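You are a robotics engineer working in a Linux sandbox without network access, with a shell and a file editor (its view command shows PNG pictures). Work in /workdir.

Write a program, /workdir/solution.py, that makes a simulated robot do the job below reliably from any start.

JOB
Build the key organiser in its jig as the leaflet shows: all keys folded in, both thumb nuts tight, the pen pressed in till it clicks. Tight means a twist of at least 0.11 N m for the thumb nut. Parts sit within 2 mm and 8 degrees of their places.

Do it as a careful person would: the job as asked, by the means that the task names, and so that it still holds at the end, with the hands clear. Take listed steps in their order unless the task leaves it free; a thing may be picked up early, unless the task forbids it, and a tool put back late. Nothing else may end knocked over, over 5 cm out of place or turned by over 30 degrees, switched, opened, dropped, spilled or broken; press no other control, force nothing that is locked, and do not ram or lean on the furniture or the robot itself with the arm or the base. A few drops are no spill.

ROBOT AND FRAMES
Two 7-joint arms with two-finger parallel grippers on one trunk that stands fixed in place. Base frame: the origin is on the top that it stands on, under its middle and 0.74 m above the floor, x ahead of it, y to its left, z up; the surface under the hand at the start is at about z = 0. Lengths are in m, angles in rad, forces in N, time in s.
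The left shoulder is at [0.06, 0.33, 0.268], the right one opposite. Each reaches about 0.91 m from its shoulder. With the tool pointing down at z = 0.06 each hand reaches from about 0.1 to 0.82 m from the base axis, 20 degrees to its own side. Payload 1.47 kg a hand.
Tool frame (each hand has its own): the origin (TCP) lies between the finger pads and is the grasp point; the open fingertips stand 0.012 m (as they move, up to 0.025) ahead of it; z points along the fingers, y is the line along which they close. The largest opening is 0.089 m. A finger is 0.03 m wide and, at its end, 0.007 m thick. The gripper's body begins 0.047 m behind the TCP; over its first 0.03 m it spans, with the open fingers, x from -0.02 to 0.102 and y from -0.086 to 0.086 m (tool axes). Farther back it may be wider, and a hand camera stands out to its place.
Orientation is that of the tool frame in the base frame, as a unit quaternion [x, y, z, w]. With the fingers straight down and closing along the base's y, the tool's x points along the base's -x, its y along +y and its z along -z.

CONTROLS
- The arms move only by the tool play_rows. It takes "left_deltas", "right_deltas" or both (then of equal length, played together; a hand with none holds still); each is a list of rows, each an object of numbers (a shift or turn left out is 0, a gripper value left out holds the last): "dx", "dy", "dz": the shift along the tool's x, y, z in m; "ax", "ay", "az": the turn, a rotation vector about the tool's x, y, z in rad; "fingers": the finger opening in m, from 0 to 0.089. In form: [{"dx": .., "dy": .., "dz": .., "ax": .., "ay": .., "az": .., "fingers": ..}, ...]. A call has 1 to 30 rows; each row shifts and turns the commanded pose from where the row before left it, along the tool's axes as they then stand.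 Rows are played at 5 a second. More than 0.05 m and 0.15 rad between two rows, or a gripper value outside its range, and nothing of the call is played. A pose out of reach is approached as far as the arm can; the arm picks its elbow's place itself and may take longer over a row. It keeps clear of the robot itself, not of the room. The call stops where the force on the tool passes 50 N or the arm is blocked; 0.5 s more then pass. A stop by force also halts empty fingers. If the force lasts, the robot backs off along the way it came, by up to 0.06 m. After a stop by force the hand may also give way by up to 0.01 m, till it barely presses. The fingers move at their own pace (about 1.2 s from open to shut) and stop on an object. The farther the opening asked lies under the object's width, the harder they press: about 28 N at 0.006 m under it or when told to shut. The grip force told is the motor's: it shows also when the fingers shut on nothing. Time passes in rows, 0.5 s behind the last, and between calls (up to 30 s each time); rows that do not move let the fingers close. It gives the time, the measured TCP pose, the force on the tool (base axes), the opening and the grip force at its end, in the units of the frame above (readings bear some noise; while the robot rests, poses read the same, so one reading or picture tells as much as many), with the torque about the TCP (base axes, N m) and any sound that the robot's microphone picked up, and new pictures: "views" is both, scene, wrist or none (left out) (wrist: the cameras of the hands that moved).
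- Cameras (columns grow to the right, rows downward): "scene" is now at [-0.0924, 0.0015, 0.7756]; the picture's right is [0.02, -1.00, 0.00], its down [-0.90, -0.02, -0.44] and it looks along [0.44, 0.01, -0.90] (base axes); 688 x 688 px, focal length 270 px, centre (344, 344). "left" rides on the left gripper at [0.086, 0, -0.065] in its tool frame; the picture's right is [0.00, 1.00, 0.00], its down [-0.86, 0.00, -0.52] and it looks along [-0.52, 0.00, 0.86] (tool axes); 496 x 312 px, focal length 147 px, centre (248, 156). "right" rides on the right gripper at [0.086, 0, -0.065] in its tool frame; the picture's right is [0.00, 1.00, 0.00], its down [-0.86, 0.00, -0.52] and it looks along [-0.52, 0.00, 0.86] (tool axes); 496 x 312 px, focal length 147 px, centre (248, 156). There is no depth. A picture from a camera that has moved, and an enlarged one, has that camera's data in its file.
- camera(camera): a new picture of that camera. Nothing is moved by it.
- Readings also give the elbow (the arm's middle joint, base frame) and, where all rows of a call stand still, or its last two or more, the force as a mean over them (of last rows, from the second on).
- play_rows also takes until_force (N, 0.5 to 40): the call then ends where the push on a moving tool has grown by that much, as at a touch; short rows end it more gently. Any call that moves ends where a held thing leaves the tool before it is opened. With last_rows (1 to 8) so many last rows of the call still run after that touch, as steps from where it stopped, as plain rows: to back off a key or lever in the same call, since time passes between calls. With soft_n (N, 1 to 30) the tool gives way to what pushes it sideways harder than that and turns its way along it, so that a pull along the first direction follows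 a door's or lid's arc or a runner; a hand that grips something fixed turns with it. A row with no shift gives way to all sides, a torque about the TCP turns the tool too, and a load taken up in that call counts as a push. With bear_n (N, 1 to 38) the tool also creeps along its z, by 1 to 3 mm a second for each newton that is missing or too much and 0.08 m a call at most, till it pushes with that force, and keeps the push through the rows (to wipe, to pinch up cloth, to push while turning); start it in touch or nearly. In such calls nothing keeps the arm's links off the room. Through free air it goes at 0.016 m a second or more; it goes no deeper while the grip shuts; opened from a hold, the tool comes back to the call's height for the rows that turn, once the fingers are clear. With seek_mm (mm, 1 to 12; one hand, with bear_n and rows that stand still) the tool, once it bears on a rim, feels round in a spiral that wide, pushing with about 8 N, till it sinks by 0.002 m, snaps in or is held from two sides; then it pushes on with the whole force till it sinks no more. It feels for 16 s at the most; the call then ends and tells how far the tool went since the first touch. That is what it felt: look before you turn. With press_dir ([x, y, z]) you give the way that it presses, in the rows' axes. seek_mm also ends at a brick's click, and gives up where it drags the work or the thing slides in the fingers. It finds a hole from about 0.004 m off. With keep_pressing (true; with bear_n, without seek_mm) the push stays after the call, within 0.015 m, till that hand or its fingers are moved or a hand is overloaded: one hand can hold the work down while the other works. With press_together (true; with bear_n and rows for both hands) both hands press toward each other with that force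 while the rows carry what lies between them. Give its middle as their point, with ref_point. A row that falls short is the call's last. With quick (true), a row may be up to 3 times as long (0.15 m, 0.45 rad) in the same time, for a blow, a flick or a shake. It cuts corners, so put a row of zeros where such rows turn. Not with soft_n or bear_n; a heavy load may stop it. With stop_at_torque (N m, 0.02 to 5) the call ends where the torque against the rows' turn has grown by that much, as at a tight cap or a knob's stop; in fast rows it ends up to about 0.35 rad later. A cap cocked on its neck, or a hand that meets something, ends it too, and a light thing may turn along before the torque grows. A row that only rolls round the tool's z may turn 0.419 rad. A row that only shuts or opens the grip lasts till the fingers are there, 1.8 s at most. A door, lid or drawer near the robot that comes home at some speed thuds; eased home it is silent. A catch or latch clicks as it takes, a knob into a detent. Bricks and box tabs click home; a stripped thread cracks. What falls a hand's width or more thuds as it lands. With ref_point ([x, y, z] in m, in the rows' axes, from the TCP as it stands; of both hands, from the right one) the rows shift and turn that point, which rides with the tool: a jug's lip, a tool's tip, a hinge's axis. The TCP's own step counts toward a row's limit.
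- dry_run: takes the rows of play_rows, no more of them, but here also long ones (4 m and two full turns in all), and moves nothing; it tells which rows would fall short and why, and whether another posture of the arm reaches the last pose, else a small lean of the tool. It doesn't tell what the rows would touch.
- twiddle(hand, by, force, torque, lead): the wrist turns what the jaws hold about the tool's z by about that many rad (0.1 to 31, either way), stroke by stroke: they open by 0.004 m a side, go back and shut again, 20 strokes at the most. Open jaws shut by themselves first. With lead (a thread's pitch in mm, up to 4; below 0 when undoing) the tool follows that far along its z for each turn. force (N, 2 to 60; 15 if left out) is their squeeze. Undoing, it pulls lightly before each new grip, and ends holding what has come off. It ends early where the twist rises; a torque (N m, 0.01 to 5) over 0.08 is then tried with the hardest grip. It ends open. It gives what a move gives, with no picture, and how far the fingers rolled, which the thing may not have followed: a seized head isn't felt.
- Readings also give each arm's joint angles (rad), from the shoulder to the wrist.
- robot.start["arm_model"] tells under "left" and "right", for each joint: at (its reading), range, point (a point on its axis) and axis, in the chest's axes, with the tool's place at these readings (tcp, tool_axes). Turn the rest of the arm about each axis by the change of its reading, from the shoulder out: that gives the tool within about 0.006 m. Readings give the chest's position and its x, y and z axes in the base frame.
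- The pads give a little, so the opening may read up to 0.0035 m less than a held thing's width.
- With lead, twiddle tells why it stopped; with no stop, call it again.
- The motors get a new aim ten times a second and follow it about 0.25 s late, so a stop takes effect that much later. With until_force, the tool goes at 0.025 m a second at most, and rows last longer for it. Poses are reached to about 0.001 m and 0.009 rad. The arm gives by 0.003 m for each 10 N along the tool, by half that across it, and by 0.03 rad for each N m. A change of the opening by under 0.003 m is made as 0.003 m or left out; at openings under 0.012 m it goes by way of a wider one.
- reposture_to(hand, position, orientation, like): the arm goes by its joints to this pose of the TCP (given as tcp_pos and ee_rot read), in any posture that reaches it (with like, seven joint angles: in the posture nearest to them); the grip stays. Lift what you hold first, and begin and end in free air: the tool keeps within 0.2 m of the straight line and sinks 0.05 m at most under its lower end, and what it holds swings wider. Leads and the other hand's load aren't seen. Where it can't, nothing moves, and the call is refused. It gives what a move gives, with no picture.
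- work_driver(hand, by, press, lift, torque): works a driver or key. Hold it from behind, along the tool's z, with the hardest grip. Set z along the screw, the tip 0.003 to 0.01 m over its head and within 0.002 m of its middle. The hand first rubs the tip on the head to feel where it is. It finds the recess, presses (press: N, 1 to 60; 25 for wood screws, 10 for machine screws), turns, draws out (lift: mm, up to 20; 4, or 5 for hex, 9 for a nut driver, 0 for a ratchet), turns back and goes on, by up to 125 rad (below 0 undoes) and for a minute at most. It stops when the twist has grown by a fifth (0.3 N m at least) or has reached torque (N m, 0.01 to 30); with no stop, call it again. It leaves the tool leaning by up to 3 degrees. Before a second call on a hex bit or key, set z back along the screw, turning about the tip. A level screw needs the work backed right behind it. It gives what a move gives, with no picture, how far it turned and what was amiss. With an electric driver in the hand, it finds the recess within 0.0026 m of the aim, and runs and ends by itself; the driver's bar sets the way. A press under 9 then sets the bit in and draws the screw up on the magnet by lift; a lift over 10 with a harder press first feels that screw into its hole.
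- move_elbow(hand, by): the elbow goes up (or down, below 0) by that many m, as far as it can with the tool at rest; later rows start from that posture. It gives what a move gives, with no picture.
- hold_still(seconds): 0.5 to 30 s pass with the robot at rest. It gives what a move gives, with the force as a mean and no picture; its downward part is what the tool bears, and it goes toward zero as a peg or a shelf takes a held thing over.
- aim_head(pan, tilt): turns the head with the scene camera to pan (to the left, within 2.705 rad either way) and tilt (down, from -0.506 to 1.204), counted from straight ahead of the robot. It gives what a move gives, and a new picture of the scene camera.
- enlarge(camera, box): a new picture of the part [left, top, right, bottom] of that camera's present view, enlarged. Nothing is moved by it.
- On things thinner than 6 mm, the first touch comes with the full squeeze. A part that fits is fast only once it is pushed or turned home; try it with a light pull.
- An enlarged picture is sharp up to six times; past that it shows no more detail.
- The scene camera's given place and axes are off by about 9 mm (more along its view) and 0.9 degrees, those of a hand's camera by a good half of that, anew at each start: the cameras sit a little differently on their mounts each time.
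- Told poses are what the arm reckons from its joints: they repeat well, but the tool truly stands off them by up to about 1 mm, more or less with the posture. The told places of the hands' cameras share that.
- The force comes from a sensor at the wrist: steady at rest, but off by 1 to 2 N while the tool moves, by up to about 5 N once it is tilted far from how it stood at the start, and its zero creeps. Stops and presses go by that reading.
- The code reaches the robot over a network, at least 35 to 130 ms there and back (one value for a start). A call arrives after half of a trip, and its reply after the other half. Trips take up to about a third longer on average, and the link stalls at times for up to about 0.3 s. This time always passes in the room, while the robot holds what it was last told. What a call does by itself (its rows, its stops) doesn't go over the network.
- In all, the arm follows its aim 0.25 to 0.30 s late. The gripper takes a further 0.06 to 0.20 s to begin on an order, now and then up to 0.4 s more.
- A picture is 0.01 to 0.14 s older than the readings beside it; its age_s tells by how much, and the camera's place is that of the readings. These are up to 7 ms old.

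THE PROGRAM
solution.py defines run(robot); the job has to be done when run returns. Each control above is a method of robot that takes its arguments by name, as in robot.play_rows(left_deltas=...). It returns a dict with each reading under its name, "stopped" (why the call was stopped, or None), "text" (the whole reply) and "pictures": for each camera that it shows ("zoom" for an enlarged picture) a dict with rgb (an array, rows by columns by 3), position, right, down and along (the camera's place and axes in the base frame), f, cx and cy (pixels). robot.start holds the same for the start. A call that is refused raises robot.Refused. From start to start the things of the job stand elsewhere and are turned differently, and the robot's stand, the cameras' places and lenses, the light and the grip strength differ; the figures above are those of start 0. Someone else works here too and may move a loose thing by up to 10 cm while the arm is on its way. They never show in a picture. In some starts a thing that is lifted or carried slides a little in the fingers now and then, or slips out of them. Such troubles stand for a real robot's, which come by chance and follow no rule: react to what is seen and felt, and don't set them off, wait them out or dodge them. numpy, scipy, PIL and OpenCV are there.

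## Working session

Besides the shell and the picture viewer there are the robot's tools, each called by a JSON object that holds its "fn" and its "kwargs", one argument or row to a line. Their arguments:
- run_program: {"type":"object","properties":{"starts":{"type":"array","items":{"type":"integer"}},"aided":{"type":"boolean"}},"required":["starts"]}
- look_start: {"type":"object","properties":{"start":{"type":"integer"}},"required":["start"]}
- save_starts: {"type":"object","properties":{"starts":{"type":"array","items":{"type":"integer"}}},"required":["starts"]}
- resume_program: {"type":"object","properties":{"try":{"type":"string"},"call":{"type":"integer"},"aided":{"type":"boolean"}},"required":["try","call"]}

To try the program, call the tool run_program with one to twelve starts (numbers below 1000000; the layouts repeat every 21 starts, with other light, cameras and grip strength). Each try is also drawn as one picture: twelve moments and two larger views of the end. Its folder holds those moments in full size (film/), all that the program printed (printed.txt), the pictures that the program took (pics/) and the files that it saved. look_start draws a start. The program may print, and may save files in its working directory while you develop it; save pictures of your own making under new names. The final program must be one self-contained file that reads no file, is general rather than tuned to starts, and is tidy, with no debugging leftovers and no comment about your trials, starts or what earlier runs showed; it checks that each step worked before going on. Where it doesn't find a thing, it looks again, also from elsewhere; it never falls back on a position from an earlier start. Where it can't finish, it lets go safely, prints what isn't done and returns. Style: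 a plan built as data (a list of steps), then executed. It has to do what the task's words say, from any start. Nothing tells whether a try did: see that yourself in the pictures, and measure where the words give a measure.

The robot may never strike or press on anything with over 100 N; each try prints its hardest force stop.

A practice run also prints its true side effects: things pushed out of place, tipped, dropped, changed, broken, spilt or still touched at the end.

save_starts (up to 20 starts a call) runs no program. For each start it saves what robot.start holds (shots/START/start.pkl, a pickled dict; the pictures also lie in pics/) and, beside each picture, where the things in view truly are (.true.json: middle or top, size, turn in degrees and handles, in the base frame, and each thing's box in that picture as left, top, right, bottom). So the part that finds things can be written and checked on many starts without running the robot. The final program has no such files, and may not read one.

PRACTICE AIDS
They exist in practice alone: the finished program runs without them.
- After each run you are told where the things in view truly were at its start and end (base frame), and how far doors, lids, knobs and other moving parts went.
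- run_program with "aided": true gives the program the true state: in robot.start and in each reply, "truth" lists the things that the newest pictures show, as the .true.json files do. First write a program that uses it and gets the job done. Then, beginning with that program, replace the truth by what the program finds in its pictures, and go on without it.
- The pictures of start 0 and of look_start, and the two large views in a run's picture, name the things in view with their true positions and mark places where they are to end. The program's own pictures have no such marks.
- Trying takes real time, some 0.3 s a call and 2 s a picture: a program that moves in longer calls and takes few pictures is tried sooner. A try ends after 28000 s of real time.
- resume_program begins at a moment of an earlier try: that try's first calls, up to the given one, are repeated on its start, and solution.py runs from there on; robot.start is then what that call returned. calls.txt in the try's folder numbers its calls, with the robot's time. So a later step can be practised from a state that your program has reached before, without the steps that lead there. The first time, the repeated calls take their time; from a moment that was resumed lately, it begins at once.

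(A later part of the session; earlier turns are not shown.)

```bash
cd /workdir; ls; wc -l src/*.py; ls dev; ls runs | tail -20
```

```text
dev
pics
runs
shots
show_truth.py
solution.py
src
start0
   256 src/a_geom.py
   100 src/b_parts.py
   307 src/c_fit.py
   243 src/d_kinds.py
    86 src/e_chain.py
   178 src/f_arm.py
   169 src/g_motion.py
   287 src/h_scene.py
   202 src/i_holds.py
   387 src/j_job.py
  2215 total
all.py
ba.py
build.py
data.py
det.py
hooks.py
kin.py
lg
lib0.py
m1.py
m2.py
m3.py
meas.py
mont.py
p_base.py
p_floor.py
p_survey.py
probe.py
rect0.py
replay.py
sub.py
t_all.py
t_pen.py
tape.py
017_start18
017_start5
018_start5
019_start0
019_start17
019_start18
019_start5
020_start18
021_start18
022_start18
023_start18
024_start18
025_start0
025_start1
025_start2
025_start3
025_start4
025_start5
025_start6
025_start7
```

```bash
cd /workdir; cat src/a_geom.py src/b_parts.py
```

```text
import itertools
import math
from collections import Counter, namedtuple
from functools import cached_property, lru_cache

import cv2
import numpy as np
from scipy.optimize import least_squares
from scipy.spatial import ConvexHull
from scipy.spatial.transform import Rotation

MM = 0.001
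DEG = math.pi / 180
X, Y, Z = np.eye(3)


# ---------------------------------------------------------------- poses

def turn(axis, angle):
    return Rotation.from_rotvec(np.asarray(axis, float) * angle).as_matrix()


def rotvec(matrix):
    return Rotation.from_matrix(matrix).as_rotvec()


def unit(vector):
    vector = np.asarray(vector, float)
    return vector / np.maximum(np.linalg.norm(vector, axis=-1, keepdims=True), 1e-12)


def pose(position=(0, 0, 0), rotation=None):
    """A 4 x 4 rigid transform."""
    result = np.eye(4)
    result[:3, 3] = position
    if rotation is not None:
        result[:3, :3] = rotation
    return result


def inverse(frame):
    return pose(-frame[:3, :3].T @ frame[:3, 3], frame[:3, :3].T)


def apply(frame, points):
    return np.asarray(points, float) @ frame[:3, :3].T + frame[:3, 3]


def shifted(frame, by):
    """The frame moved along the base's axes."""
    return pose(frame[:3, 3] + by, frame[:3, :3])


def slid(x=0.0, y=0.0, z=0.0):
    return pose((x, y, z))


def spun(axis, angle):
    return pose(rotation=turn(axis, angle))


def yaw_of(frame):
    return math.atan2(frame[1, 0], frame[0, 0])


def tilt_of(frame):
    return math.acos(np.clip(frame[2, 2], -1, 1))


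def apart(a, b):
    """Distance and angle between two frames."""
    return np.linalg.norm(a[:3, 3] - b[:3, 3]), np.linalg.norm(rotvec(a[:3, :3].T @ b[:3, :3]))


def about(point, frame):
    """The turn of the frame, made about that point."""
    return pose(point) @ frame @ pose(-np.asarray(point))


def righted(frame):
    """The frame turned upright by the shortest way."""
    return pose(frame[:3, 3], turn(unit(np.cross(frame[:3, 2], Z)), tilt_of(frame)) @ frame[:3, :3])


def level(position, yaw=0.0):
    return pose(position, turn(Z, yaw))


def on_table(frame):
    """The frame stood level on the table."""
    return level(frame[:3, 3] * (1, 1, 0), yaw_of(frame))


FINGERS_DOWN = spun(Y, math.pi)


# ---------------------------------------------------------------- shapes (given in mm)

def circle(radius, x=0.0, sides=24):
    angles = np.arange(sides) * 2 * math.pi / sides
    return np.c_[x + radius * np.cos(angles), radius * np.sin(angles)]


def oblong(length, width, radius=0.0, x=0.0, y=0.0, steps=4):
    """A rectangle, its corners rounded by radius."""
    corners = []
    for quarter, (sx, sy) in enumerate(((1, 1), (-1, 1), (-1, -1), (1, -1))):
        for angle in np.linspace(0, math.pi / 2, steps + 1 if radius else 1) + quarter * math.pi / 2:
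            corners.append((x + sx * (length / 2 - radius) + radius * math.cos(angle),
                            y + sy * (width / 2 - radius) + radius * math.sin(angle)))
    corners = np.array(corners)
    return corners[np.linalg.norm(corners - np.roll(corners, 1, 0), axis=1) > 1e-6]


def hull_planes(points):
    return np.unique(ConvexHull(points).equations.round(7), axis=0)


class Shape:
    """Convex solids for sight lines and clearances, and points on the edges that a picture shows."""

    def __init__(self, spacing=2.0):
        self.spacing = spacing * MM
        self.solids, self.corners, self.wells = [], [], []
        self.edges = np.zeros((0, 16))

    def solid(self, points):
        points = np.asarray(points, float) * MM
        self.solids.append(hull_planes(points))
        self.corners.append(points)
        return self

    def block(self, outline, low, high):
        """An upright solid whose edges are not looked for."""
        return self.solid([(x, y, z) for x, y in outline for z in (low, high)])

    def prism(self, outline, low, high, paint=1):
        return self.loft([np.c_[outline, np.full(len(outline), z)] for z in (low, high)], paint)

    def loft(self, rings, paint=1):
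        """A solid through rings of points that run anticlockwise about the way from the first to the last."""
        self.solid(np.vstack(rings))
        self._trace(np.array(rings) * MM, paint, -1)
        return self

    def well(self, outline, low, high, through=True):
        """A hole or a pocket in the solid that was added last."""
        rings = np.array([np.c_[outline, np.full(len(outline), z)] for z in (low, high)]) * MM
        self.wells.append((hull_planes(rings.reshape(-1, 3)), low * MM, high * MM, through))
        self._trace(rings, 0, len(self.wells) - 1)
        return self

    def _trace(self, rings, paint, well):
        along = np.roll(rings, -1, 1) - rings
        walls = unit(np.cross(along[:-1], rings[1:] - rings[:-1])) * (-1 if well >= 0 else 1)
        cap = np.tile(unit(np.cross(rings[0], along[0]).sum(0)), (1, rings.shape[1], 1))
        faces = np.concatenate([-cap, walls, cap])
        for k, ring in enumerate(rings):
            lengths = np.linalg.norm(along[k], axis=1)
            marks = np.r_[0, np.cumsum(lengths)]
            count = max(int(marks[-1] / self.spacing), 16 if marks[-1] > 10 * MM else 4)
            for at in (np.arange(count) + 0.37) * marks[-1] / count:
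                i = np.searchsorted(marks, at) - 1
                self._edge(ring[i] + along[k, i] * (at - marks[i]) / lengths[i], along[k, i],
                           faces[k, i], faces[k + 1, i], paint, well)
        for k in range(len(rings) - 1 if well < 0 else 0):
            for i, rise in enumerate(rings[k + 1] - rings[k]):
                count = int(np.linalg.norm(rise) / self.spacing)
                for share in (np.arange(count) + 0.5) / max(count, 1):
                    self._edge(rings[k, i] + rise * share, rise, walls[k, i - 1], walls[k, i], paint, well)

    def _edge(self, point, tangent, face_a, face_b, paint, well):
        sharp = face_a @ face_b < 0.5
        row = np.r_[point, unit(tangent), face_a, face_b, sharp, paint, len(self.solids) - 1, well]
        self.edges = np.vstack([self.edges, row])

    def join(self, other, frame):
        """Adds another shape that stands at frame, which may be turned only about z."""
        back = inverse(frame)
        edges = other.edges.copy()
        edges[:, :12] = (edges[:, :12].reshape(-1, 4, 3) @ frame[:3, :3].T).reshape(-1, 12)
        edges[:, :3] += frame[:3, 3]
        edges[:, 14] += len(self.solids)
        edges[:, 15] += (edges[:, 15] >= 0) * len(self.wells)
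        self.edges = np.vstack([self.edges, edges])
        self.solids += [planes @ back for planes in other.solids]
        self.corners += [apply(frame, points) for points in other.corners]
        self.wells += [(planes @ back, low + frame[2, 3], high + frame[2, 3], through)
                       for planes, low, high, through in other.wells]
        return self

    def only(self, wanted):
        """Keeps just the edge points for which wanted, given their places in mm, is true."""
        self.edges = self.edges[wanted(*self.edges[:, :3].T / MM)]
        return self

    @property
    def points(self):
        return np.vstack(self.corners)

    @property
    def middle(self):
        return (self.points.min(0) + self.points.max(0)) / 2

    @cached_property
    def skin(self):
        """Points along the edges of the solids, some millimetres apart."""
        points = []
        for corners in self.corners:
            hull = ConvexHull(corners)
            for face, (simplex, neighbours) in enumerate(zip(hull.simplices, hull.neighbors)):
                for k, neighbour in enumerate(neighbours):
                    if face < neighbour and hull.equations[face, :3] @ hull.equations[neighbour, :3] < 0.8:
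                        a, b = corners[np.delete(simplex, k)]
                        points.append(np.linspace(a, b, int(np.linalg.norm(b - a) / (4 * MM)) + 2))
        points = np.vstack(points)
        return points[np.unique((points / (1.5 * MM)).round(), axis=0, return_index=True)[1]]

    def distance(self, points):
        """A lower bound of the points' distances from the shape; below zero inside it."""
        return np.min([(points @ planes[:, :3].T + planes[:, 3]).max(-1) for planes in self.solids], axis=0)

    def hides(self, points, eye, owners=None):
        """Which of the points lie behind the shape as seen from eye, all in the shape's own frame."""
        hidden = np.zeros(len(points), bool)
        for index, planes in enumerate(self.solids):
            start = points @ planes[:, :3].T + planes[:, 3] + 0.1 * MM
            rate = planes[:, :3] @ eye + planes[:, 3] - start
            crossing = -start / np.where(np.abs(rate) < 1e-12, 1e-12, rate)
            behind = np.where(rate < 0, crossing, 0).max(1).clip(0) < np.where(rate >= 0, crossing, 1).min(1)
            hidden |= behind if owners is None else behind & (owners != index)
        return hidden

    def outline(self, eye):
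        """Indices of the edge points that face eye, and which of them lie on the silhouette."""
        points, sight = self.edges[:, :3], eye - self.edges[:, :3]
        front_a = (self.edges[:, 6:9] * sight).sum(1) > 0
        front_b = (self.edges[:, 9:12] * sight).sum(1) > 0
        rim = front_a != front_b
        seen = rim | (front_a & (self.edges[:, 12] > 0))
        for index, (planes, low, high, through) in enumerate(self.wells):
            mine = np.flatnonzero(self.edges[:, 15] == index)
            mouth = high if eye[2] > high else low
            deep = np.abs(points[mine, 2] - mouth) > 1e-6
            leave = points[mine] + sight[mine] * ((mouth - points[mine, 2]) / sight[mine, 2])[:, None]
            clear = (leave @ planes[:, :3].T + planes[:, 3]).max(1) < 1e-6
            seen[mine] = (~deep | clear) & (eye[2] > high or (through and eye[2] < low))
            if through and (leave[deep] @ planes[:, :3].T + planes[:, 3]).max(1).min() < 1e-6:
                reach = points[mine] + sight[mine] * ((low + high - mouth - points[mine, 2]) / sight[mine, 2])[:, None]
                rim[mine] &= (reach @ planes[:, :3].T + planes[:, 3]).max(1) < 1e-6
            else:
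                rim[mine] = False
        seen = np.flatnonzero(seen)
        if len(self.solids) > 1:
            seen = seen[~self.hides(points[seen], eye, self.edges[seen, 14])]
        return seen, rim[seen]


# ---------------------------------------------------------------- the kit and the gripper

POST_AT, POST_TOP, TAB_TOP = 47, 32, 10
PLATE = oblong(120, 26, 13, steps=5)
SLOT_OUTLINE = oblong(67.4, 7.7)
KEY_OUTLINE = [(10.8, 4), (9.9, 7.3), (7.3, 9.9), (3.7, 11), (-3.7, 11), (-7.3, 9.9), (-9.9, 7.3), (-11, 3.7),
               (-11, -3.7), (-9.9, -7.3), (-7.3, -9.9), (-3.7, -11), (3.7, -11), (7.3, -9.9), (9.9, -7.3),
               (10.8, -4), (41.1, -4), (43.9, -1.3), (37, 3.7), (34, 1.1), (31, 3.3), (28, 0.8), (24.9, 3.6),
               (22, 1.5), (19.2, 4)]


def holed_plate(thickness):
    shape = Shape().prism(PLATE, 0, thickness)
    for x in (POST_AT, -POST_AT):
        shape.well(circle(3.1, x), 0, thickness)
    return shape


def posts():
    shape, profile = Shape(1.0), ((2.5, 6), (2.5, POST_TOP - 1), (1.6, POST_TOP))
    for x in (POST_AT, -POST_AT):
        shape.loft([np.c_[circle(radius, x, 16), np.full(16, z)] for radius, z in profile], paint=2)
    return shape


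def barrel():
    """The pen without its tab, along x with its tip ahead."""
    profile = ((3, -32.2), (3, 21.5), (0.4, 32.2))
    return Shape(1.2).loft([np.c_[np.full(16, x), circle(radius, sides=16)] for radius, x in profile])


def parts_board(stands):
    """A board with its felt, whose rim is looked for, and the little stands that carry the parts."""
    shape = Shape(8.0).prism(oblong(157.4, 197.6), 7.9, 8).only(lambda x, y, z: z > 7.95)
    shape.block(oblong(170, 210), 0, 7.7)
    for length, width, x, y, top in stands:
        shape.block(oblong(length, width, x=x, y=y), 8, top)
    return shape


def finger():
    """The finger on the tool's +y side, from the end of its pad's face."""
    shape = Shape(1.5)
    for width, inner, outer, end, radius, length in ((29, 0, 2, -1.2, 2.3, 40), (32, 2, 6.9, 0, 3.6, 42),
                                                     (15.9, 6.9, 13.9, -6.4, 7.9, 52)):
        x, z = oblong(width, length, radius, y=end - length / 2, steps=3).T
        shape.loft([np.c_[x, np.full(len(x), y), z] for y in (outer, inner)])
    points, owners = shape.edges[:, :3], shape.edges[:, 14]
    buried = [((points @ planes[:, :3].T + planes[:, 3]).max(1) < 0.3 * MM) & (owners != index)
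              for index, planes in enumerate(shape.solids)]
    shape.edges[:, 12] = 0
    return shape.only(lambda x, y, z: (z > -34) & ~np.any(buried, axis=0))


KEY_STANDS = [(36, 11, -28, y, 16) for y in (-30, -75)]
PLATE_STANDS = [(8, 21, x, y, 16) for y in (70, 20) for x in (25, -25)]
BRASS_BOARD = parts_board(KEY_STANDS + PLATE_STANDS + [(11, 11, 48, y, 16) for y in (-30, -75)])
STEEL_BOARD = parts_board(KEY_STANDS + PLATE_STANDS[:2] + [(77, 5, 0, y, 13) for y in (13.5, 26.5)]
                          + [(5, 18, x, 20, 13) for x in (36, -36)])
BOARD = parts_board([])
LEAFLET = Shape(10.0).loft([[(x, y, z) for y, z in ((-96, 0), (96, 0), (-48, 265), (-52, 265))] for x in (-210, 210)])
JIG = Shape(3.0).prism(oblong(159.4, 71.4, 5), 0, 18).well(oblong(121.2, 27.2), 13.4, 18, through=False)
POSTS = posts()
POST_SCALE = Shape().prism(PLATE, 0, 6).join(POSTS, np.eye(4))
KEY = Shape(1.2).prism(KEY_OUTLINE, 0, 2.2).well(circle(3.1), 0, 2.2)
LINER = holed_plate(2)
RING = Shape(1.2).prism(circle(8.85), 0, 3).well(circle(3.1), 0, 3)
PEN_SCALE = holed_plate(8).well(SLOT_OUTLINE, 3.5, 8, through=False)
SLOT = Shape().block(PLATE, 0, 8).well(SLOT_OUTLINE, 3.5, 8, through=False).only(lambda x, y, z: z > 7)
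NUT = (Shape(1.2).prism(circle(7), -6, -2.1).only(lambda x, y, z: z < -2.2)
       .prism(circle(9.8), -2.1, 6).well(circle(2.6), -6, 6, through=False))
BARREL = barrel()
PEN = barrel().join(Shape(0.8).prism(oblong(15.8, 6), 2.8, TAB_TOP), np.eye(4))
WITHIN_TAB = np.array(list(itertools.product(np.linspace(-8, 8, 33), (-1.5, 1.5), (3.3, 6.5, 9.2)))) * MM
FINGER = finger()
PALM = Shape().block(oblong(60, 90, x=8), -100, -47)
FOOT = Shape().block(circle(82), 0, 65).block(circle(56), 65, 320)
BULK = Shape().block(oblong(128, 80, x=42), -110, -47).block(oblong(90, 90, 30, steps=1), -300, -100)


def fingertip(gap):
    """How far the fingertips stand ahead of the tool's origin at this opening."""
    return (math.sqrt(55 ** 2 - (gap / MM / 2 - 8.95) ** 2) - 30.24) * MM


def fingers(gap):
    side = slid(0, gap / 2, fingertip(gap))
    return Shape().join(FINGER, side).join(FINGER, spun(Z, math.pi) @ side)


def linkage(gap):
    """The bars that carry the fingers."""
    half, tip = gap / MM / 2, fingertip(gap) / MM
    shape = Shape()
    for side in (1, -1):
        section = [(half + 2, tip - 42), (half + 16, tip - 36), (min(half + 54, 87), -38), (45, -75), (10, -50)]
        shape.solid([(x, side * y, z) for y, z in section for x in (-18, 18)])
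    return shape
```

```bash
cd /workdir; cat src/c_fit.py src/d_kinds.py
```

```text
# ---------------------------------------------------------------- pictures and model fitting

class View:
    """A picture, the pose of its camera (x right, y down, z along) and what stands in front of it."""

    def __init__(self, rgb, camera, focal, centre, screens=()):
        self.rgb, self.camera, self.focal = rgb, camera, focal
        self.centre = np.asarray(centre, float) - 0.5
        self.screens = list(screens)
        self.size = np.array(rgb.shape[1::-1])

    def project(self, points):
        local = (np.asarray(points) - self.camera[:3, 3]) @ self.camera[:3, :3]
        depth = np.maximum(local[..., 2:], 1e-3)
        return self.centre + self.focal * local[..., :2] / depth, depth[..., 0]

    def on_level(self, pixels, height):
        """Where the sight lines of the pixels meet a level plane."""
        flat = (np.asarray(pixels, float) - self.centre) / self.focal
        rays = np.concatenate([flat, np.ones_like(flat[..., :1])], -1) @ self.camera[:3, :3].T
        return self.camera[:3, 3] + rays * (height - self.camera[2, 3]) / np.minimum(rays[..., 2:], -1e-3)

    def shows(self, points, others=(), border=3):
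        """Which points lie in the picture and behind nothing known."""
        pixels = self.project(points)[0]
        seen = ((pixels > border) & (pixels < self.size - 1 - border)).all(1)
        for shape, frame in self.screens + list(others):
            back = inverse(frame)
            seen[seen] = ~shape.hides(apply(back, points[seen]), apply(back, self.camera[:3, 3]))
        return seen

    def from_above(self, centre, radius, pitch):
        """The square round centre as a camera at the same place would see it looking straight down."""
        eye, size = self.camera[:3, 3], int(2 * radius / pitch)
        plan = View(np.empty((size, size, 0)), pose(eye, turn(X, math.pi)), (eye[2] - centre[2]) / pitch,
                    size / 2 + (eye - centre)[:2] * (1, -1) / pitch, self.screens)
        pixels = self.project(plan.on_level(np.dstack(np.meshgrid(*[np.arange(size)] * 2)), centre[2]))[0]
        finer = pitch * self.focal / np.linalg.norm(centre - eye)
        plan.rgb = sample(cv2.GaussianBlur(self.tone, (0, 0), max(0.35 * finer, 0.3)), pixels)
        plan.open = sample(self.open, pixels, cv2.BORDER_CONSTANT)
        return plan

    def seen_from(self, frame):
        """The same picture with its places given in the frame's own axes."""
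        back = inverse(frame)
        return View(self.rgb, back @ self.camera, self.focal, self.centre + 0.5,
                    [(shape, back @ each) for shape, each in self.screens])

    @cached_property
    def tone(self):
        return cv2.GaussianBlur(self.rgb.astype(np.float32), (0, 0), 0.6)

    @cached_property
    def open(self):
        """One where the picture is not covered by a screen, a half along the screens' outline, else zero."""
        mask = np.ones(self.size[::-1], np.float32)
        for shape, frame in self.screens:
            for corners in shape.corners:
                pixels, depth = self.project(apply(frame, corners))
                if depth.min() > 20 * MM:
                    cv2.fillConvexPoly(mask, cv2.convexHull(pixels.round().astype(np.int32)), 0)
        return (cv2.erode(mask, np.ones((9, 9))) + cv2.dilate(mask, np.ones((9, 9)))) / 2

    @lru_cache(maxsize=20)
    def cues(self, paint, blur):
        """Two layers for the direction of any edge, as a doubled angle, and two for the way out of the paint."""
        if blur:
            return cv2.GaussianBlur(self.cues(paint, 0), (0, 0), blur) * np.float32(blur)
        root = np.sqrt(self.tone + 20)
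        colour = 2 * root - root.mean(2, keepdims=True)
        (dx, px), (dy, py) = ([cv2.Sobel(layer, -1, *way, scale=1 / 8) for layer in (colour, paint(self.tone))]
                              for way in ((1, 0), (0, 1)))
        edge = np.dstack([(dx * dx - dy * dy).mean(2), 2 * (dx * dy).mean(2)])
        edge /= (dx * dx + dy * dy).mean(2, keepdims=True) + 0.4 ** 2
        outward = -np.dstack([px, py]) / (np.hypot(px, py)[..., None] + 0.12)
        return (np.dstack([edge, outward]) * (self.open[..., None] > 0.9)).astype(np.float32)


def sample(image, pixels, border=cv2.BORDER_REPLICATE):
    grid = pixels.reshape(-1, pixels.shape[-2], 2).astype(np.float32)
    return cv2.remap(image, grid, None, cv2.INTER_LINEAR, borderMode=border).reshape(pixels.shape[:-1] + image.shape[2:])


Trace = namedtuple("Trace", "index rim points pixels normals slopes scale")


def trace(shape, frame, view, others=(), screened=True):
    """The shape's visible edge points in a view, their outward normals there, and how they follow the pose."""
    eye = view.camera[:3, 3]
    index, rim = shape.outline(apply(inverse(frame), eye))
    points = apply(frame, shape.edges[index, :3])
    if screened:
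        keep = view.shows(points, others)
        keep[keep] = view.open[tuple(view.project(points[keep])[0].round().astype(int).T[::-1])] != 0.5
        index, rim, points = index[keep], rim[keep], points[keep]
    edges = shape.edges[index]
    pixels, depth = view.project(points)
    across = unit(np.cross(edges[:, 3:6] @ frame[:3, :3].T, points - eye))
    outward = (edges[:, 6:9] + edges[:, 9:12]) @ frame[:3, :3].T
    across *= np.where((across * outward).sum(1) < 0, -1, 1)[:, None]
    flat = across @ view.camera[:3, :2]
    scale = view.focal / depth / np.linalg.norm(flat, axis=1)
    slopes = np.c_[across, np.cross(points - frame[:3, 3], across)] * scale[:, None]
    return Trace(index, rim, points, pixels, unit(flat), slopes, view.focal / depth)


def uncrowded(found, gap):
    """Leaves out the inner edges that run within gap pixels of the silhouette."""
    keep = np.ones(len(found.index), bool)
    if found.rim.any() and not found.rim.all():
        away = found.pixels[~found.rim, None] - found.pixels[found.rim]
        nearest = (away ** 2).sum(2).argmin(1)
        away = away[np.arange(len(nearest)), nearest]
        keep[~found.rim] = np.abs((away * found.normals[found.rim][nearest]).sum(1)) > gap
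    return Trace(*(column[keep] for column in found))


def contrasts(view, found, reach):
    """Edge strength along each normal, every half pixel out to reach."""
    steps = np.arange(-2 * reach - 1, 2 * reach + 2) * 0.5
    line = found.pixels[:, None] + steps[:, None] * found.normals[:, None]
    side = found.normals[:, None, ::-1] * (1, -1)
    profile = sum(sample(view.tone, line + side * k) for k in (-1.2, 0, 1.2)) / 3
    change = profile[:, 2:] - profile[:, :-2]
    light = (profile[:, 2:] + profile[:, :-2]).mean(2) / 2
    grey = change.mean(2, keepdims=True)
    strength = np.sqrt(grey[..., 0] ** 2 + 3 * ((change - grey) ** 2).mean(2))
    return steps[1:-1], strength * 12 / np.sqrt(light + 25)


def peaks(steps, strength, most=4):
    """The offsets and strengths of each row's strongest local maxima."""
    before, here, after = strength[:, :-2], strength[:, 1:-1], strength[:, 2:]
    height = np.where((here > before) & (here >= after), here, 0)
    offset = steps[1:-1] + 0.25 * ((after - before) / np.maximum(2 * here - before - after, 1e-6)).clip(-1, 1)
    best = np.argsort(-height, axis=1)[:, :most]
    return np.take_along_axis(offset, best, 1), np.take_along_axis(height, best, 1)


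def nudged(frame, step):
    return pose(frame[:3, 3] + step[:3], turn(step[3:], 1.0) @ frame[:3, :3])


FREE = np.array([30 * MM] * 3 + [30 * DEG] * 3)
FLAT = np.array([30 * MM] * 2 + [0.5 * MM] + [0.15 * DEG] * 2 + [30 * DEG])


def refine(shape, frame, views, widths=(3.0, 1.5, 0.8, 0.6), others=(), prior=None, slack=FREE):
    """Pulls a pose onto the edges in the views; widths are the rounds' catch ranges in pixels.

    The shape may be a list, with one shape for each view."""
    prior = frame if prior is None else prior
    shapes = shape if isinstance(shape, list) else [shape] * len(views)
    for width in widths:
        slopes, offsets, weights = [], [], []
        for shape, view in zip(shapes, views):
            found = uncrowded(trace(shape, frame, view, others), 1.5 + 2.5 * width)
            if len(found.index) >= 4:
                offset, height = peaks(*contrasts(view, found, math.ceil(2.5 * width) + 1))
                slopes.append(found.slopes)
                offsets.append(offset)
                weights.append(height ** 2 / (height ** 2 + 8 ** 2) * np.sqrt(height / 20))
        if not slopes:
            break
        slopes, offsets, weights = np.vstack(slopes), np.vstack(offsets), np.vstack(weights)
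        drift, step = offset_of(frame, prior), np.zeros(6)
        for _ in range(6):
            miss = offsets - (slopes @ step)[:, None]
            belief = weights * np.exp(-0.5 * (miss / width) ** 2)
            belief /= (belief.sum(1, keepdims=True) + 0.15) * (2 * width) ** 2
            step = np.linalg.solve(slopes.T @ (slopes * belief.sum(1)[:, None]) + np.diag(slack ** -2.0),
                                   slopes.T @ (belief * offsets).sum(1) - drift / slack ** 2)
        frame = nudged(frame, step)
    return frame


def support(shape, frame, views, others=()):
    """How well the views' edges bear a pose out, from 0 to 1, and on how many edge points that rests."""
    marks = []
    for shape, view in zip(shape if isinstance(shape, list) else [shape] * len(views), views):
        found = uncrowded(trace(shape, frame, view, others), 2.5)
        if len(found.index) >= 4:
            offset, height = peaks(*contrasts(view, found, 3))
            marks.append((height ** 2 / (height ** 2 + 6 ** 2) * np.exp(-0.5 * (offset / 0.7) ** 2)).max(1))
    marks = np.concatenate(marks) if marks else np.zeros(0)
    return marks.sum() / (len(marks) + 5), len(marks)


def tracked(shape, frame, views, doubt, others=(), slack=None):
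    """The best fit from many starts within doubt of the frame, with its support less a price for the distance."""
    fits = []
    for step in np.random.default_rng(0).normal(size=(40, 6)) * doubt * np.linspace(0, 1.3, 40)[:, None]:
        start = nudged(frame, step)
        fit = refine(shape, start, views, (4, 2.5, 1.5, 0.8, 0.6), others, start, doubt if slack is None else slack)
        price = 0.008 * ((offset_of(fit, frame) / doubt) ** 2).sum()
        fits.append((support(shape, fit, views, others)[0] - price, fit))
    return max(fits, key=lambda each: each[0])


def offset_of(frame, origin):
    """The step that leads from origin to frame."""
    return np.r_[frame[:3, 3] - origin[:3, 3], rotvec(frame[:3, :3] @ origin[:3, :3].T)]


def calibration(sightings):
    """The turn and shift of a camera on its tool under which its sightings agree.

    Each is a view, a shape, its pose as fitted there, and whether it rides on the tool or lies on the table.
    What lies on the table is one and the same thing."""
    weights = []
    for view, shape, frame, rides in sightings:
        slopes = trace(shape, frame, view, screened=not rides).slopes
        doubt = np.repeat((0.1 * MM, 0.4 * DEG) if rides else (0.25 * MM, 0.1 * DEG), 3)
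        weights.append(np.linalg.inv(np.linalg.cholesky(9 * np.linalg.inv(slopes.T @ slopes) + np.diag(doubt ** 2))))
    lying = next((frame for _, _, frame, rides in sightings if not rides), np.eye(4))

    def misses(guess):
        change, place = nudged(np.eye(4), guess[:6]), level(lying[:3, 3] * (1, 1, 0) + guess[6:9], yaw_of(lying) + guess[9])
        terms = [weight @ offset_of(view.tool @ change @ inverse(view.tool) @ frame, view.tool if rides else place)
                 for weight, (view, _, frame, rides) in zip(weights, sightings)]
        return np.concatenate(terms + [guess[3:6] / DEG, [guess[8] / (0.7 * MM)], guess[6:]])

    return nudged(np.eye(4), least_squares(misses, np.zeros(10), x_scale=MM).x[:6])


def cue_weights(normals, painted):
    """What each layer of the cues counts for on an edge with this outward normal."""
    x, y = normals[..., 0], normals[..., 1]
    return np.stack([x * x - y * y, 2 * x * y, x * painted, y * painted], -1)


def silhouette_marks(shape, positions, rotations, view, paint, blur):
    """How well the silhouette and the holes' mouths fit the view's blurred cues, for many poses at once."""
    edges = shape.edges[::1 + len(shape.edges) // 300].astype(np.float32)
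    to_camera = (view.camera[:3, :3].T @ rotations).astype(np.float32)
    origin = ((positions - view.camera[:3, 3]) @ view.camera[:3, :3]).astype(np.float32)
    eyes = -(origin[:, None] @ to_camera)[:, 0]
    front_a, front_b = (eyes @ faces.T > (faces * edges[:, :3]).sum(1) for faces in (edges[:, 6:9], edges[:, 9:12]))
    mouths = np.where(np.abs(edges[:, 8]) > 0.9, front_a, front_b)
    which, index = np.nonzero(np.where(edges[:, 15] < 0, front_a != front_b, mouths))
    points, tangents, outward = ((to_camera @ vectors.T)[which, :, index]
                                 for vectors in (edges[:, :3], edges[:, 3:6], edges[:, 6:9] + edges[:, 9:12]))
    points += origin[which]
    across = np.cross(tangents, points)
    normals = unit(across[:, :2]) * np.sign((across * outward).sum(1))[:, None]
    pixels = view.centre + view.focal * points[:, :2] / np.maximum(points[:, 2:], 1e-3)
    pixels = np.resize(pixels, (len(pixels) // 1000 + 1, 1000, 2))
    cues = sample(view.cues(paint, blur), pixels, cv2.BORDER_CONSTANT).reshape(-1, 4)[:len(index)]
    marks = (cues * cue_weights(normals, edges[index, 13] == 1)).sum(1)
    return np.bincount(which, marks, len(positions)) / (np.bincount(which, minlength=len(positions)) + 1)


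def search(shape, paint, frames, views, spread, blurs=(2.5, 1.8, 1.2, 0.8, 0.6), crowd=240):
    """The best pose near the frames, by a crowd of trial poses that closes in; blurs are in mm.

    The spread is that of shifts along and turns about the base axes. The shape may be a list, one for each view."""
    dice = np.random.default_rng(0)
    shapes = shape if isinstance(shape, list) else [shape] * len(views)
    middle = shapes[0].points.mean(0)
    places, rotations = np.array([apply(frame, middle) for frame in frames]), np.array(frames)[:, :3, :3]
    for step, blur in enumerate(np.repeat(blurs, 2)):
        parents = np.arange(crowd * (1 if step else 3)) % len(places)
        moves = dice.normal(size=(len(parents), 6)) * spread * 0.72 ** step * dice.uniform(0.2, 1, (len(parents), 1))
        moves[:len(places)] = 0
        places = places[parents] + moves[:, :3]
        rotations = Rotation.from_rotvec(moves[:, 3:]).as_matrix() @ rotations[parents]
        marks = 0
        for shape, view in zip(shapes, views):
            pixels = blur * MM * view.focal / view.project(places[0])[1]
            marks = marks + silhouette_marks(shape, places - rotations @ middle, rotations, view, paint,
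                                             1.5 ** round(math.log(max(pixels, 1), 1.5)))
        best = np.argsort(-marks)[:12]
        places, rotations = places[best], rotations[best]
    return pose(places[0] - rotations[0] @ middle, rotations[0])


def propose(kind, view, centre, radius, most):
    """Likely poses of a kind of thing that rests round centre, by sliding its silhouettes over the view from above."""
    middle = kind.shape.points.mean(0)
    reach = np.linalg.norm(kind.shape.points - middle, axis=1).max()
    places = [centre + Z * ((middle - kind.shape.points) @ rotation[2]).max() for rotation in kind.attitudes]
    plan = view.from_above(places[0], radius + reach, kind.pitch * MM)
    size, pad = plan.size[0], int(3 * reach / MM / kind.pitch)
    weights = cue_weights(np.tile(circle(1, sides=16), (2, 1)), np.arange(32) >= 16).astype(np.float32)
    maps = np.pad(np.tensordot(weights, plan.cues(kind.paint, 1.2), (1, 2)), ((0, 0), (pad, pad), (pad, pad)))
    best, which = np.zeros((size, size), np.float32), np.zeros((size, size), int)
    for index, (rotation, place) in enumerate(zip(kind.attitudes, places)):
        found = trace(kind.shape, pose(place - rotation @ middle, rotation), plan, screened=False)
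        rim = np.flatnonzero(found.rim)[::1 + found.rim.sum() // 90]
        offsets = (found.pixels[rim] - plan.project(place)[0]).round().astype(int).clip(-pad, pad) + pad
        layers = np.round(np.arctan2(*found.normals[rim].T[::-1]) * 8 / math.pi).astype(int) % 16
        marks = np.zeros_like(best)
        for (x, y), layer in zip(offsets, layers + 16 * (kind.shape.edges[found.index[rim], 13] == 1)):
            marks += maps[layer, y:y + size, x:x + size]
        marks /= len(rim)
        which[marks > best] = index
        best = np.maximum(best, marks)
    apart_by = 2 * int(0.4 * min(reach, 25 * MM) / MM / kind.pitch) + 1
    rows, columns = np.nonzero((best == cv2.dilate(best, np.ones((apart_by, apart_by)))) & (best > 0.1))
    proposals = []
    for k in np.argsort(-best[rows, columns])[:most]:
        index = which[rows[k], columns[k]]
        rotation, place = kind.attitudes[index], plan.on_level((columns[k], rows[k]), places[index][2])
        proposals.append((best[rows[k], columns[k]], pose(place - rotation @ middle, rotation)))
    return proposals


# ---------------------------------------------------------------- what each kind of thing looks like

def tint(rgb, more, less):
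    return (rgb[..., more] - rgb[..., less]) / np.sqrt(rgb.max(-1) + 20)


def ramp(values, low, high):
    return ((values - low) / (high - low)).clip(0, 1)


def blue(rgb):
    return ramp(tint(rgb, 2, 0), 3.3, 6)


def red(rgb):
    return ramp(tint(rgb, 0, 1), 4, 6.5)


def grey(rgb):
    return ramp(tint(rgb, 2, 0), -4, 0)


def black(rgb):
    return 1 - ramp(rgb.max(-1), 35, 90)


def white(rgb):
    return ramp(rgb.min(-1), 70, 220)


def brassy(rgb):
    return ramp(rgb[..., 1], 60, 220) / 2 + ramp(tint(rgb, 1, 2) - tint(rgb, 0, 1), 0.5, 4) / 2


def orange(rgb):
    return ramp(tint(rgb, 0, 1), 2.6, 4.4)


def steel_or_orange(rgb):
    steel = ramp(tint(rgb, 2, 0), -3.2, -1.2) * ramp(tint(rgb, 2, 0), 2.4, 1.2)
    return np.maximum(ramp(tint(rgb, 0, 1), 3.4, 5.2), 0.7 * steel * ramp(rgb.max(-1), 40, 90))


def slot_shows(frame, views, others):
    return support(SLOT, frame, views, others)[0]


def tab_shows(frame, views, others):
    """The share of the pen's tab that is seen to be orange, less the share that is seen not to be."""
    points = apply(frame, WITHIN_TAB)
    return np.mean([(2 * orange(sample(view.tone, view.project(points)[0])) - 1)
                    * view.shows(points, [(BARREL, frame), *others]) for view in views])


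def attitudes(yaws, *leans):
    """Turns about the upright, in degrees, of a thing that lies flat or has a lean: a roll and a pitch."""
    return [turn(Z, yaw * DEG) @ turn(Y, pitch * DEG) @ turn(X, roll * DEG)
            for roll, pitch in leans or [(0, 0)] for yaw in yaws]


def turns_at(height, rotations):
    """The rotations made about a point on a thing's z, so many mm up."""
    return [about(height * MM * Z, pose(rotation=rotation)) for rotation in rotations]


class Kind:
    """A kind of thing: its looks, the height of its foot, the grid and the attitudes at which it is sought, and its symmetry.

    It fits its place in so many turns about its z. Twins are moves that are easily mistaken for none,
    and the hallmark rates a detail that tells them apart."""

    def __init__(self, name, shape, paint, height, pitch, attitudes, turns=2, twins=(), reversible=False, hallmark=None):
        self.name, self.shape, self.paint, self.twins, self.hallmark = name, shape, paint, twins, hallmark
        self.height, self.pitch, self.attitudes = height, pitch, attitudes
        self.turns = [spun(Z, 2 * math.pi * k / turns) for k in range(turns)]
        self.round, self.reversible = turns > 2, reversible

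    def tidy(self, frame):
        """The same pose with its better face up and, if the thing is round, its y level."""
        if self.reversible and frame[2, 2] < 0:
            frame = frame @ about(self.shape.middle, spun(X, math.pi))
        if self.round:
            side = unit(np.cross(Z, frame[:3, 2])) if abs(frame[2, 2]) < math.cos(2 * DEG) else Y
            frame = frame @ spun(Z, math.atan2(-side @ frame[:3, 0], side @ frame[:3, 1]))
        return frame


PLATE_ATTITUDES = attitudes(range(0, 180, 4), (0, 0), (0, 18), (35, 0))
TOPPLED, ON_EDGE = attitudes(range(0, 360, 4), (113, 0), (85, 0)), attitudes(range(0, 180, 4), (90, 0))
KEY_ATTITUDES = attitudes(range(0, 360, 8)) + attitudes(range(0, 360, 12), (45, 0), (0, 35))
RING_ATTITUDES = attitudes([0]) + attitudes(range(0, 360, 45), (40, 0))
NUT_ATTITUDES = attitudes([0]) + attitudes(range(0, 360, 30), (22, 0), (52, 0), (90, 0))
ANY_ROLL = [(roll, 0) for roll in range(0, 360, 45)]
PEN_ATTITUDES = attitudes(range(0, 180, 8), *ANY_ROLL)
FLIP = attitudes([0], (180, 0))
KEY_TWINS = turns_at(1.1, FLIP)
RING_TWINS = turns_at(1.5, RING_ATTITUDES[1::2])
NUT_TWINS = turns_at(0, FLIP + attitudes(range(0, 360, 60), (40, 0), (90, 0), (140, 0)))
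PEN_TWINS = turns_at(0, attitudes([0, 180], *ANY_ROLL))

A_LEAFLET = Kind("leaflet", LEAFLET, grey, 0, 5, attitudes(range(60, 121, 3)))
A_BOARD = Kind("parts board", BOARD, grey, 0, 4, attitudes(range(0, 180, 3)))
A_JIG = Kind("jig", JIG, grey, 0, 3, attitudes(range(0, 180, 4)))
A_POST_SCALE = Kind("post scale", POST_SCALE, blue, 10, 2, PLATE_ATTITUDES + TOPPLED)
A_BRASS_KEY = Kind("brass key", KEY, brassy, 12, 1.3, KEY_ATTITUDES, turns=1, twins=KEY_TWINS)
A_LINER = Kind("liner", LINER, red, 13, 2, PLATE_ATTITUDES, reversible=True)
A_STEEL_KEY = Kind("steel key", KEY, white, 12, 1.3, KEY_ATTITUDES, turns=1, twins=KEY_TWINS)
A_RING = Kind("spacer ring", RING, white, 12, 1, RING_ATTITUDES, turns=12, twins=RING_TWINS, reversible=True)
A_PEN_SCALE = Kind("pen scale", PEN_SCALE, blue, 12, 2, PLATE_ATTITUDES + ON_EDGE,
                   twins=turns_at(4, FLIP), hallmark=slot_shows)
A_NUT = Kind("thumb nut", NUT, black, 4, 1, NUT_ATTITUDES, turns=12, twins=NUT_TWINS)
A_PEN = Kind("pen", PEN, steel_or_orange, 5, 1.3, PEN_ATTITUDES, twins=PEN_TWINS, hallmark=tab_shows)


# ---------------------------------------------------------------- recognising things

ROUGHLY = np.array([5 * MM, 5 * MM, 8 * MM, 18 * DEG, 18 * DEG, 8 * DEG])
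NEARLY = np.array([2.5 * MM] * 3 + [6 * DEG] * 3)
TWIN_SPREAD = np.array([2 * MM] * 3 + [12 * DEG] * 3)
RESTING_HEIGHTS = np.array([0, 8, 16, 18]) * MM


class Thing:
    """Something that has been seen. In a hand it has a grip: its pose in the tool's frame."""

    def __init__(self, kind, frame, merit=0.0):
        self.kind, self.shape, self.frame, self.merit = kind, kind.shape, frame, merit
        self.grip = self.hold = self.use = self.seat = None
        self.misses = 0

    @property
    def centre(self):
        return apply(self.frame, self.shape.middle)

    def overlaps(self, other, slack=2.5 * MM):
        """The share of this thing that lies in the other or within slack of it."""
        points = apply(inverse(other.frame) @ self.frame, self.shape.edges[self.shape.edges[:, 13] == 1, :3])
        return np.mean(other.shape.distance(points) < slack)


def showing(shape, frame, views, others=()):
    """Those of the views that show a fair share of the shape."""
    return [view for view in views if view.shows(apply(frame, shape.skin), others).mean() > 0.4]


def likeness(kind, frame, views, others=()):
    """How well the silhouette's blurred edges, the sharp edges and the paint within bear a pose out, in sum."""
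    marks = []
    for view in showing(kind.shape, frame, views, others):
        found = trace(kind.shape, frame, view, others)
        edges = kind.shape.edges[found.index]
        rim = found.rim & (edges[:, 13] == 1) & (edges[:, 15] < 0)
        if rim.sum() > 8:
            pixels, normals, scale = found.pixels[rim][None], found.normals[rim], found.scale[rim, None] * MM
            cues = sample(view.cues(kind.paint, 1.5 ** round(math.log(max(0.6 * scale.mean(), 1), 1.5))), pixels)
            paint = kind.paint(sample(view.tone, pixels - 1.8 * scale * normals)).mean()
            marks.append(min((cues * cue_weights(normals, True)).sum(-1).mean(), 1.2) * min(1, 4 * paint)
                         + support(kind.shape, frame, [view], others)[0] + paint / 2)
    return sum(marks) / (len(marks) + 0.02)


def raised(frame, lift, views):
    """The pose moved by lift along the line of sight, on which the views are least sure of it."""
    sight = frame[:3, 3] - np.mean([view.camera[:3, 3] for view in views], axis=0)
    return shifted(frame, lift * sight / sight[2])


def rested(kind, frame, views, others, worth):
    """The pose laid flat on the surface under it, if the views agree with that."""
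    lowest = apply(frame, kind.shape.points)[:, 2].min()
    if -9 * MM < lowest < 0:
        frame = raised(frame, -lowest, views)
    side = max((spun(X, quarter * math.pi / 2) for quarter in range(4)), key=lambda each: (frame @ each)[2, 2])
    flat = righted(frame @ side) @ inverse(side)
    lifts = RESTING_HEIGHTS - apply(flat, kind.shape.points)[:, 2].min()
    lift = lifts[np.abs(lifts).argmin()]
    if abs(lift) > 5 * MM:
        return frame
    evident = bool(apart(flat, frame)[1] < 3 * DEG and abs(lift) < 2 * MM)
    flat = refine(kind.shape, raised(flat, lift, views), views, (4, 2.5, 1.5, 0.8, 0.6)[evident:], others, slack=FLAT)
    flat = aligned(kind, flat, views, others)
    return flat if worth(flat) > worth(frame) - (0.3 if evident else 0.1) else frame


def aligned(kind, frame, views, others):
    """The pose, for a pen slid along its length till the tab covers what is orange: its ribs mislead the edge fit."""
    if kind is not A_PEN:
        return frame
    shifts = np.arange(-24, 25) * 0.25 * MM
    marks = np.array([tab_shows(frame @ slid(x), views, others) for x in shifts])
    return frame @ slid(shifts[marks > marks.max() - 0.02].mean()) if marks.max() > 0.3 else frame


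def recognise(kind, frame, views, spread=ROUGHLY, others=()):
    """The thing of this kind that fits best near the frame."""
    def merit(trial):
        return likeness(kind, trial, views, others) + (0.3 * kind.hallmark(trial, views, others) if kind.hallmark else 0)

    def worth(trial):
        return merit(trial) + 0.03 * trial[2, 2]

    def sharpened(trial):
        return aligned(kind, refine(kind.shape, trial, views, (2, 1.2, 0.8, 0.6), others), views, others)

    frames = [sharpened(search(kind.shape, kind.paint, [frame], views, spread))]
    if worth(frames[0]) > 1:
        twins = [search(kind.shape, kind.paint, [frames[0] @ twin], views, TWIN_SPREAD, (1.5, 1, 0.7), 50)
                 for twin in kind.twins]
        frames += [sharpened(twin) for twin in sorted(twins, key=worth)[-5:]]
    frame = max(frames, key=worth)
    frame = max([frame] + [frame @ twin for twin in kind.twins], key=worth)
    frame = kind.tidy(rested(kind, frame, views, others, worth))
    sunk = not -4 * MM < apply(frame, kind.shape.points)[:, 2].min() < 48 * MM
    return Thing(kind, frame, 0.0 if sunk else merit(frame))


def spot(kind, views, centre, radius, others=(), height=None):
    """What might be things of this kind round centre, the likeliest first."""
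    centre = np.r_[centre[:2], height or kind.height * MM]
    proposals = sorted((each for view in views for each in propose(kind, view, centre, radius, 6)), key=lambda p: -p[0])
    things, tried = [], []
    for _, frame in proposals:
        place = apply(frame, kind.shape.middle)
        if len(things) < 6 and all(np.linalg.norm(place - each) > 9 * MM for each in tried):
            things.append(recognise(kind, frame, showing(kind.shape, frame, views) or views, others=others))
            tried += [place, things[-1].centre]
    return sorted(things, key=lambda thing: -thing.merit)


def spot_fixtures(kind, views, centre, radius):
    """What might be large things of this kind that stand flat on the table, the likeliest first."""
    things, spread = [], np.array([10 * MM, 10 * MM, 1 * MM, 0, 0, 3 * DEG])
    centre = np.r_[centre[:2], kind.height * MM]
    for _, frame in (each for view in views for each in propose(kind, view, centre, radius, 4)):
        frame = on_table(frame)
        seeing = showing(kind.shape, frame, views) or views
        frame = search(kind.shape, kind.paint, [frame], seeing, spread, (8, 5, 3), 80)
        marks = [silhouette_marks(kind.shape, frame[None, :3, 3], frame[None, :3, :3], view, kind.paint, 1.5)
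                 for view in seeing]
        things.append(Thing(kind, on_table(frame), np.mean(marks)))
    return sorted(things, key=lambda thing: -thing.merit)
```

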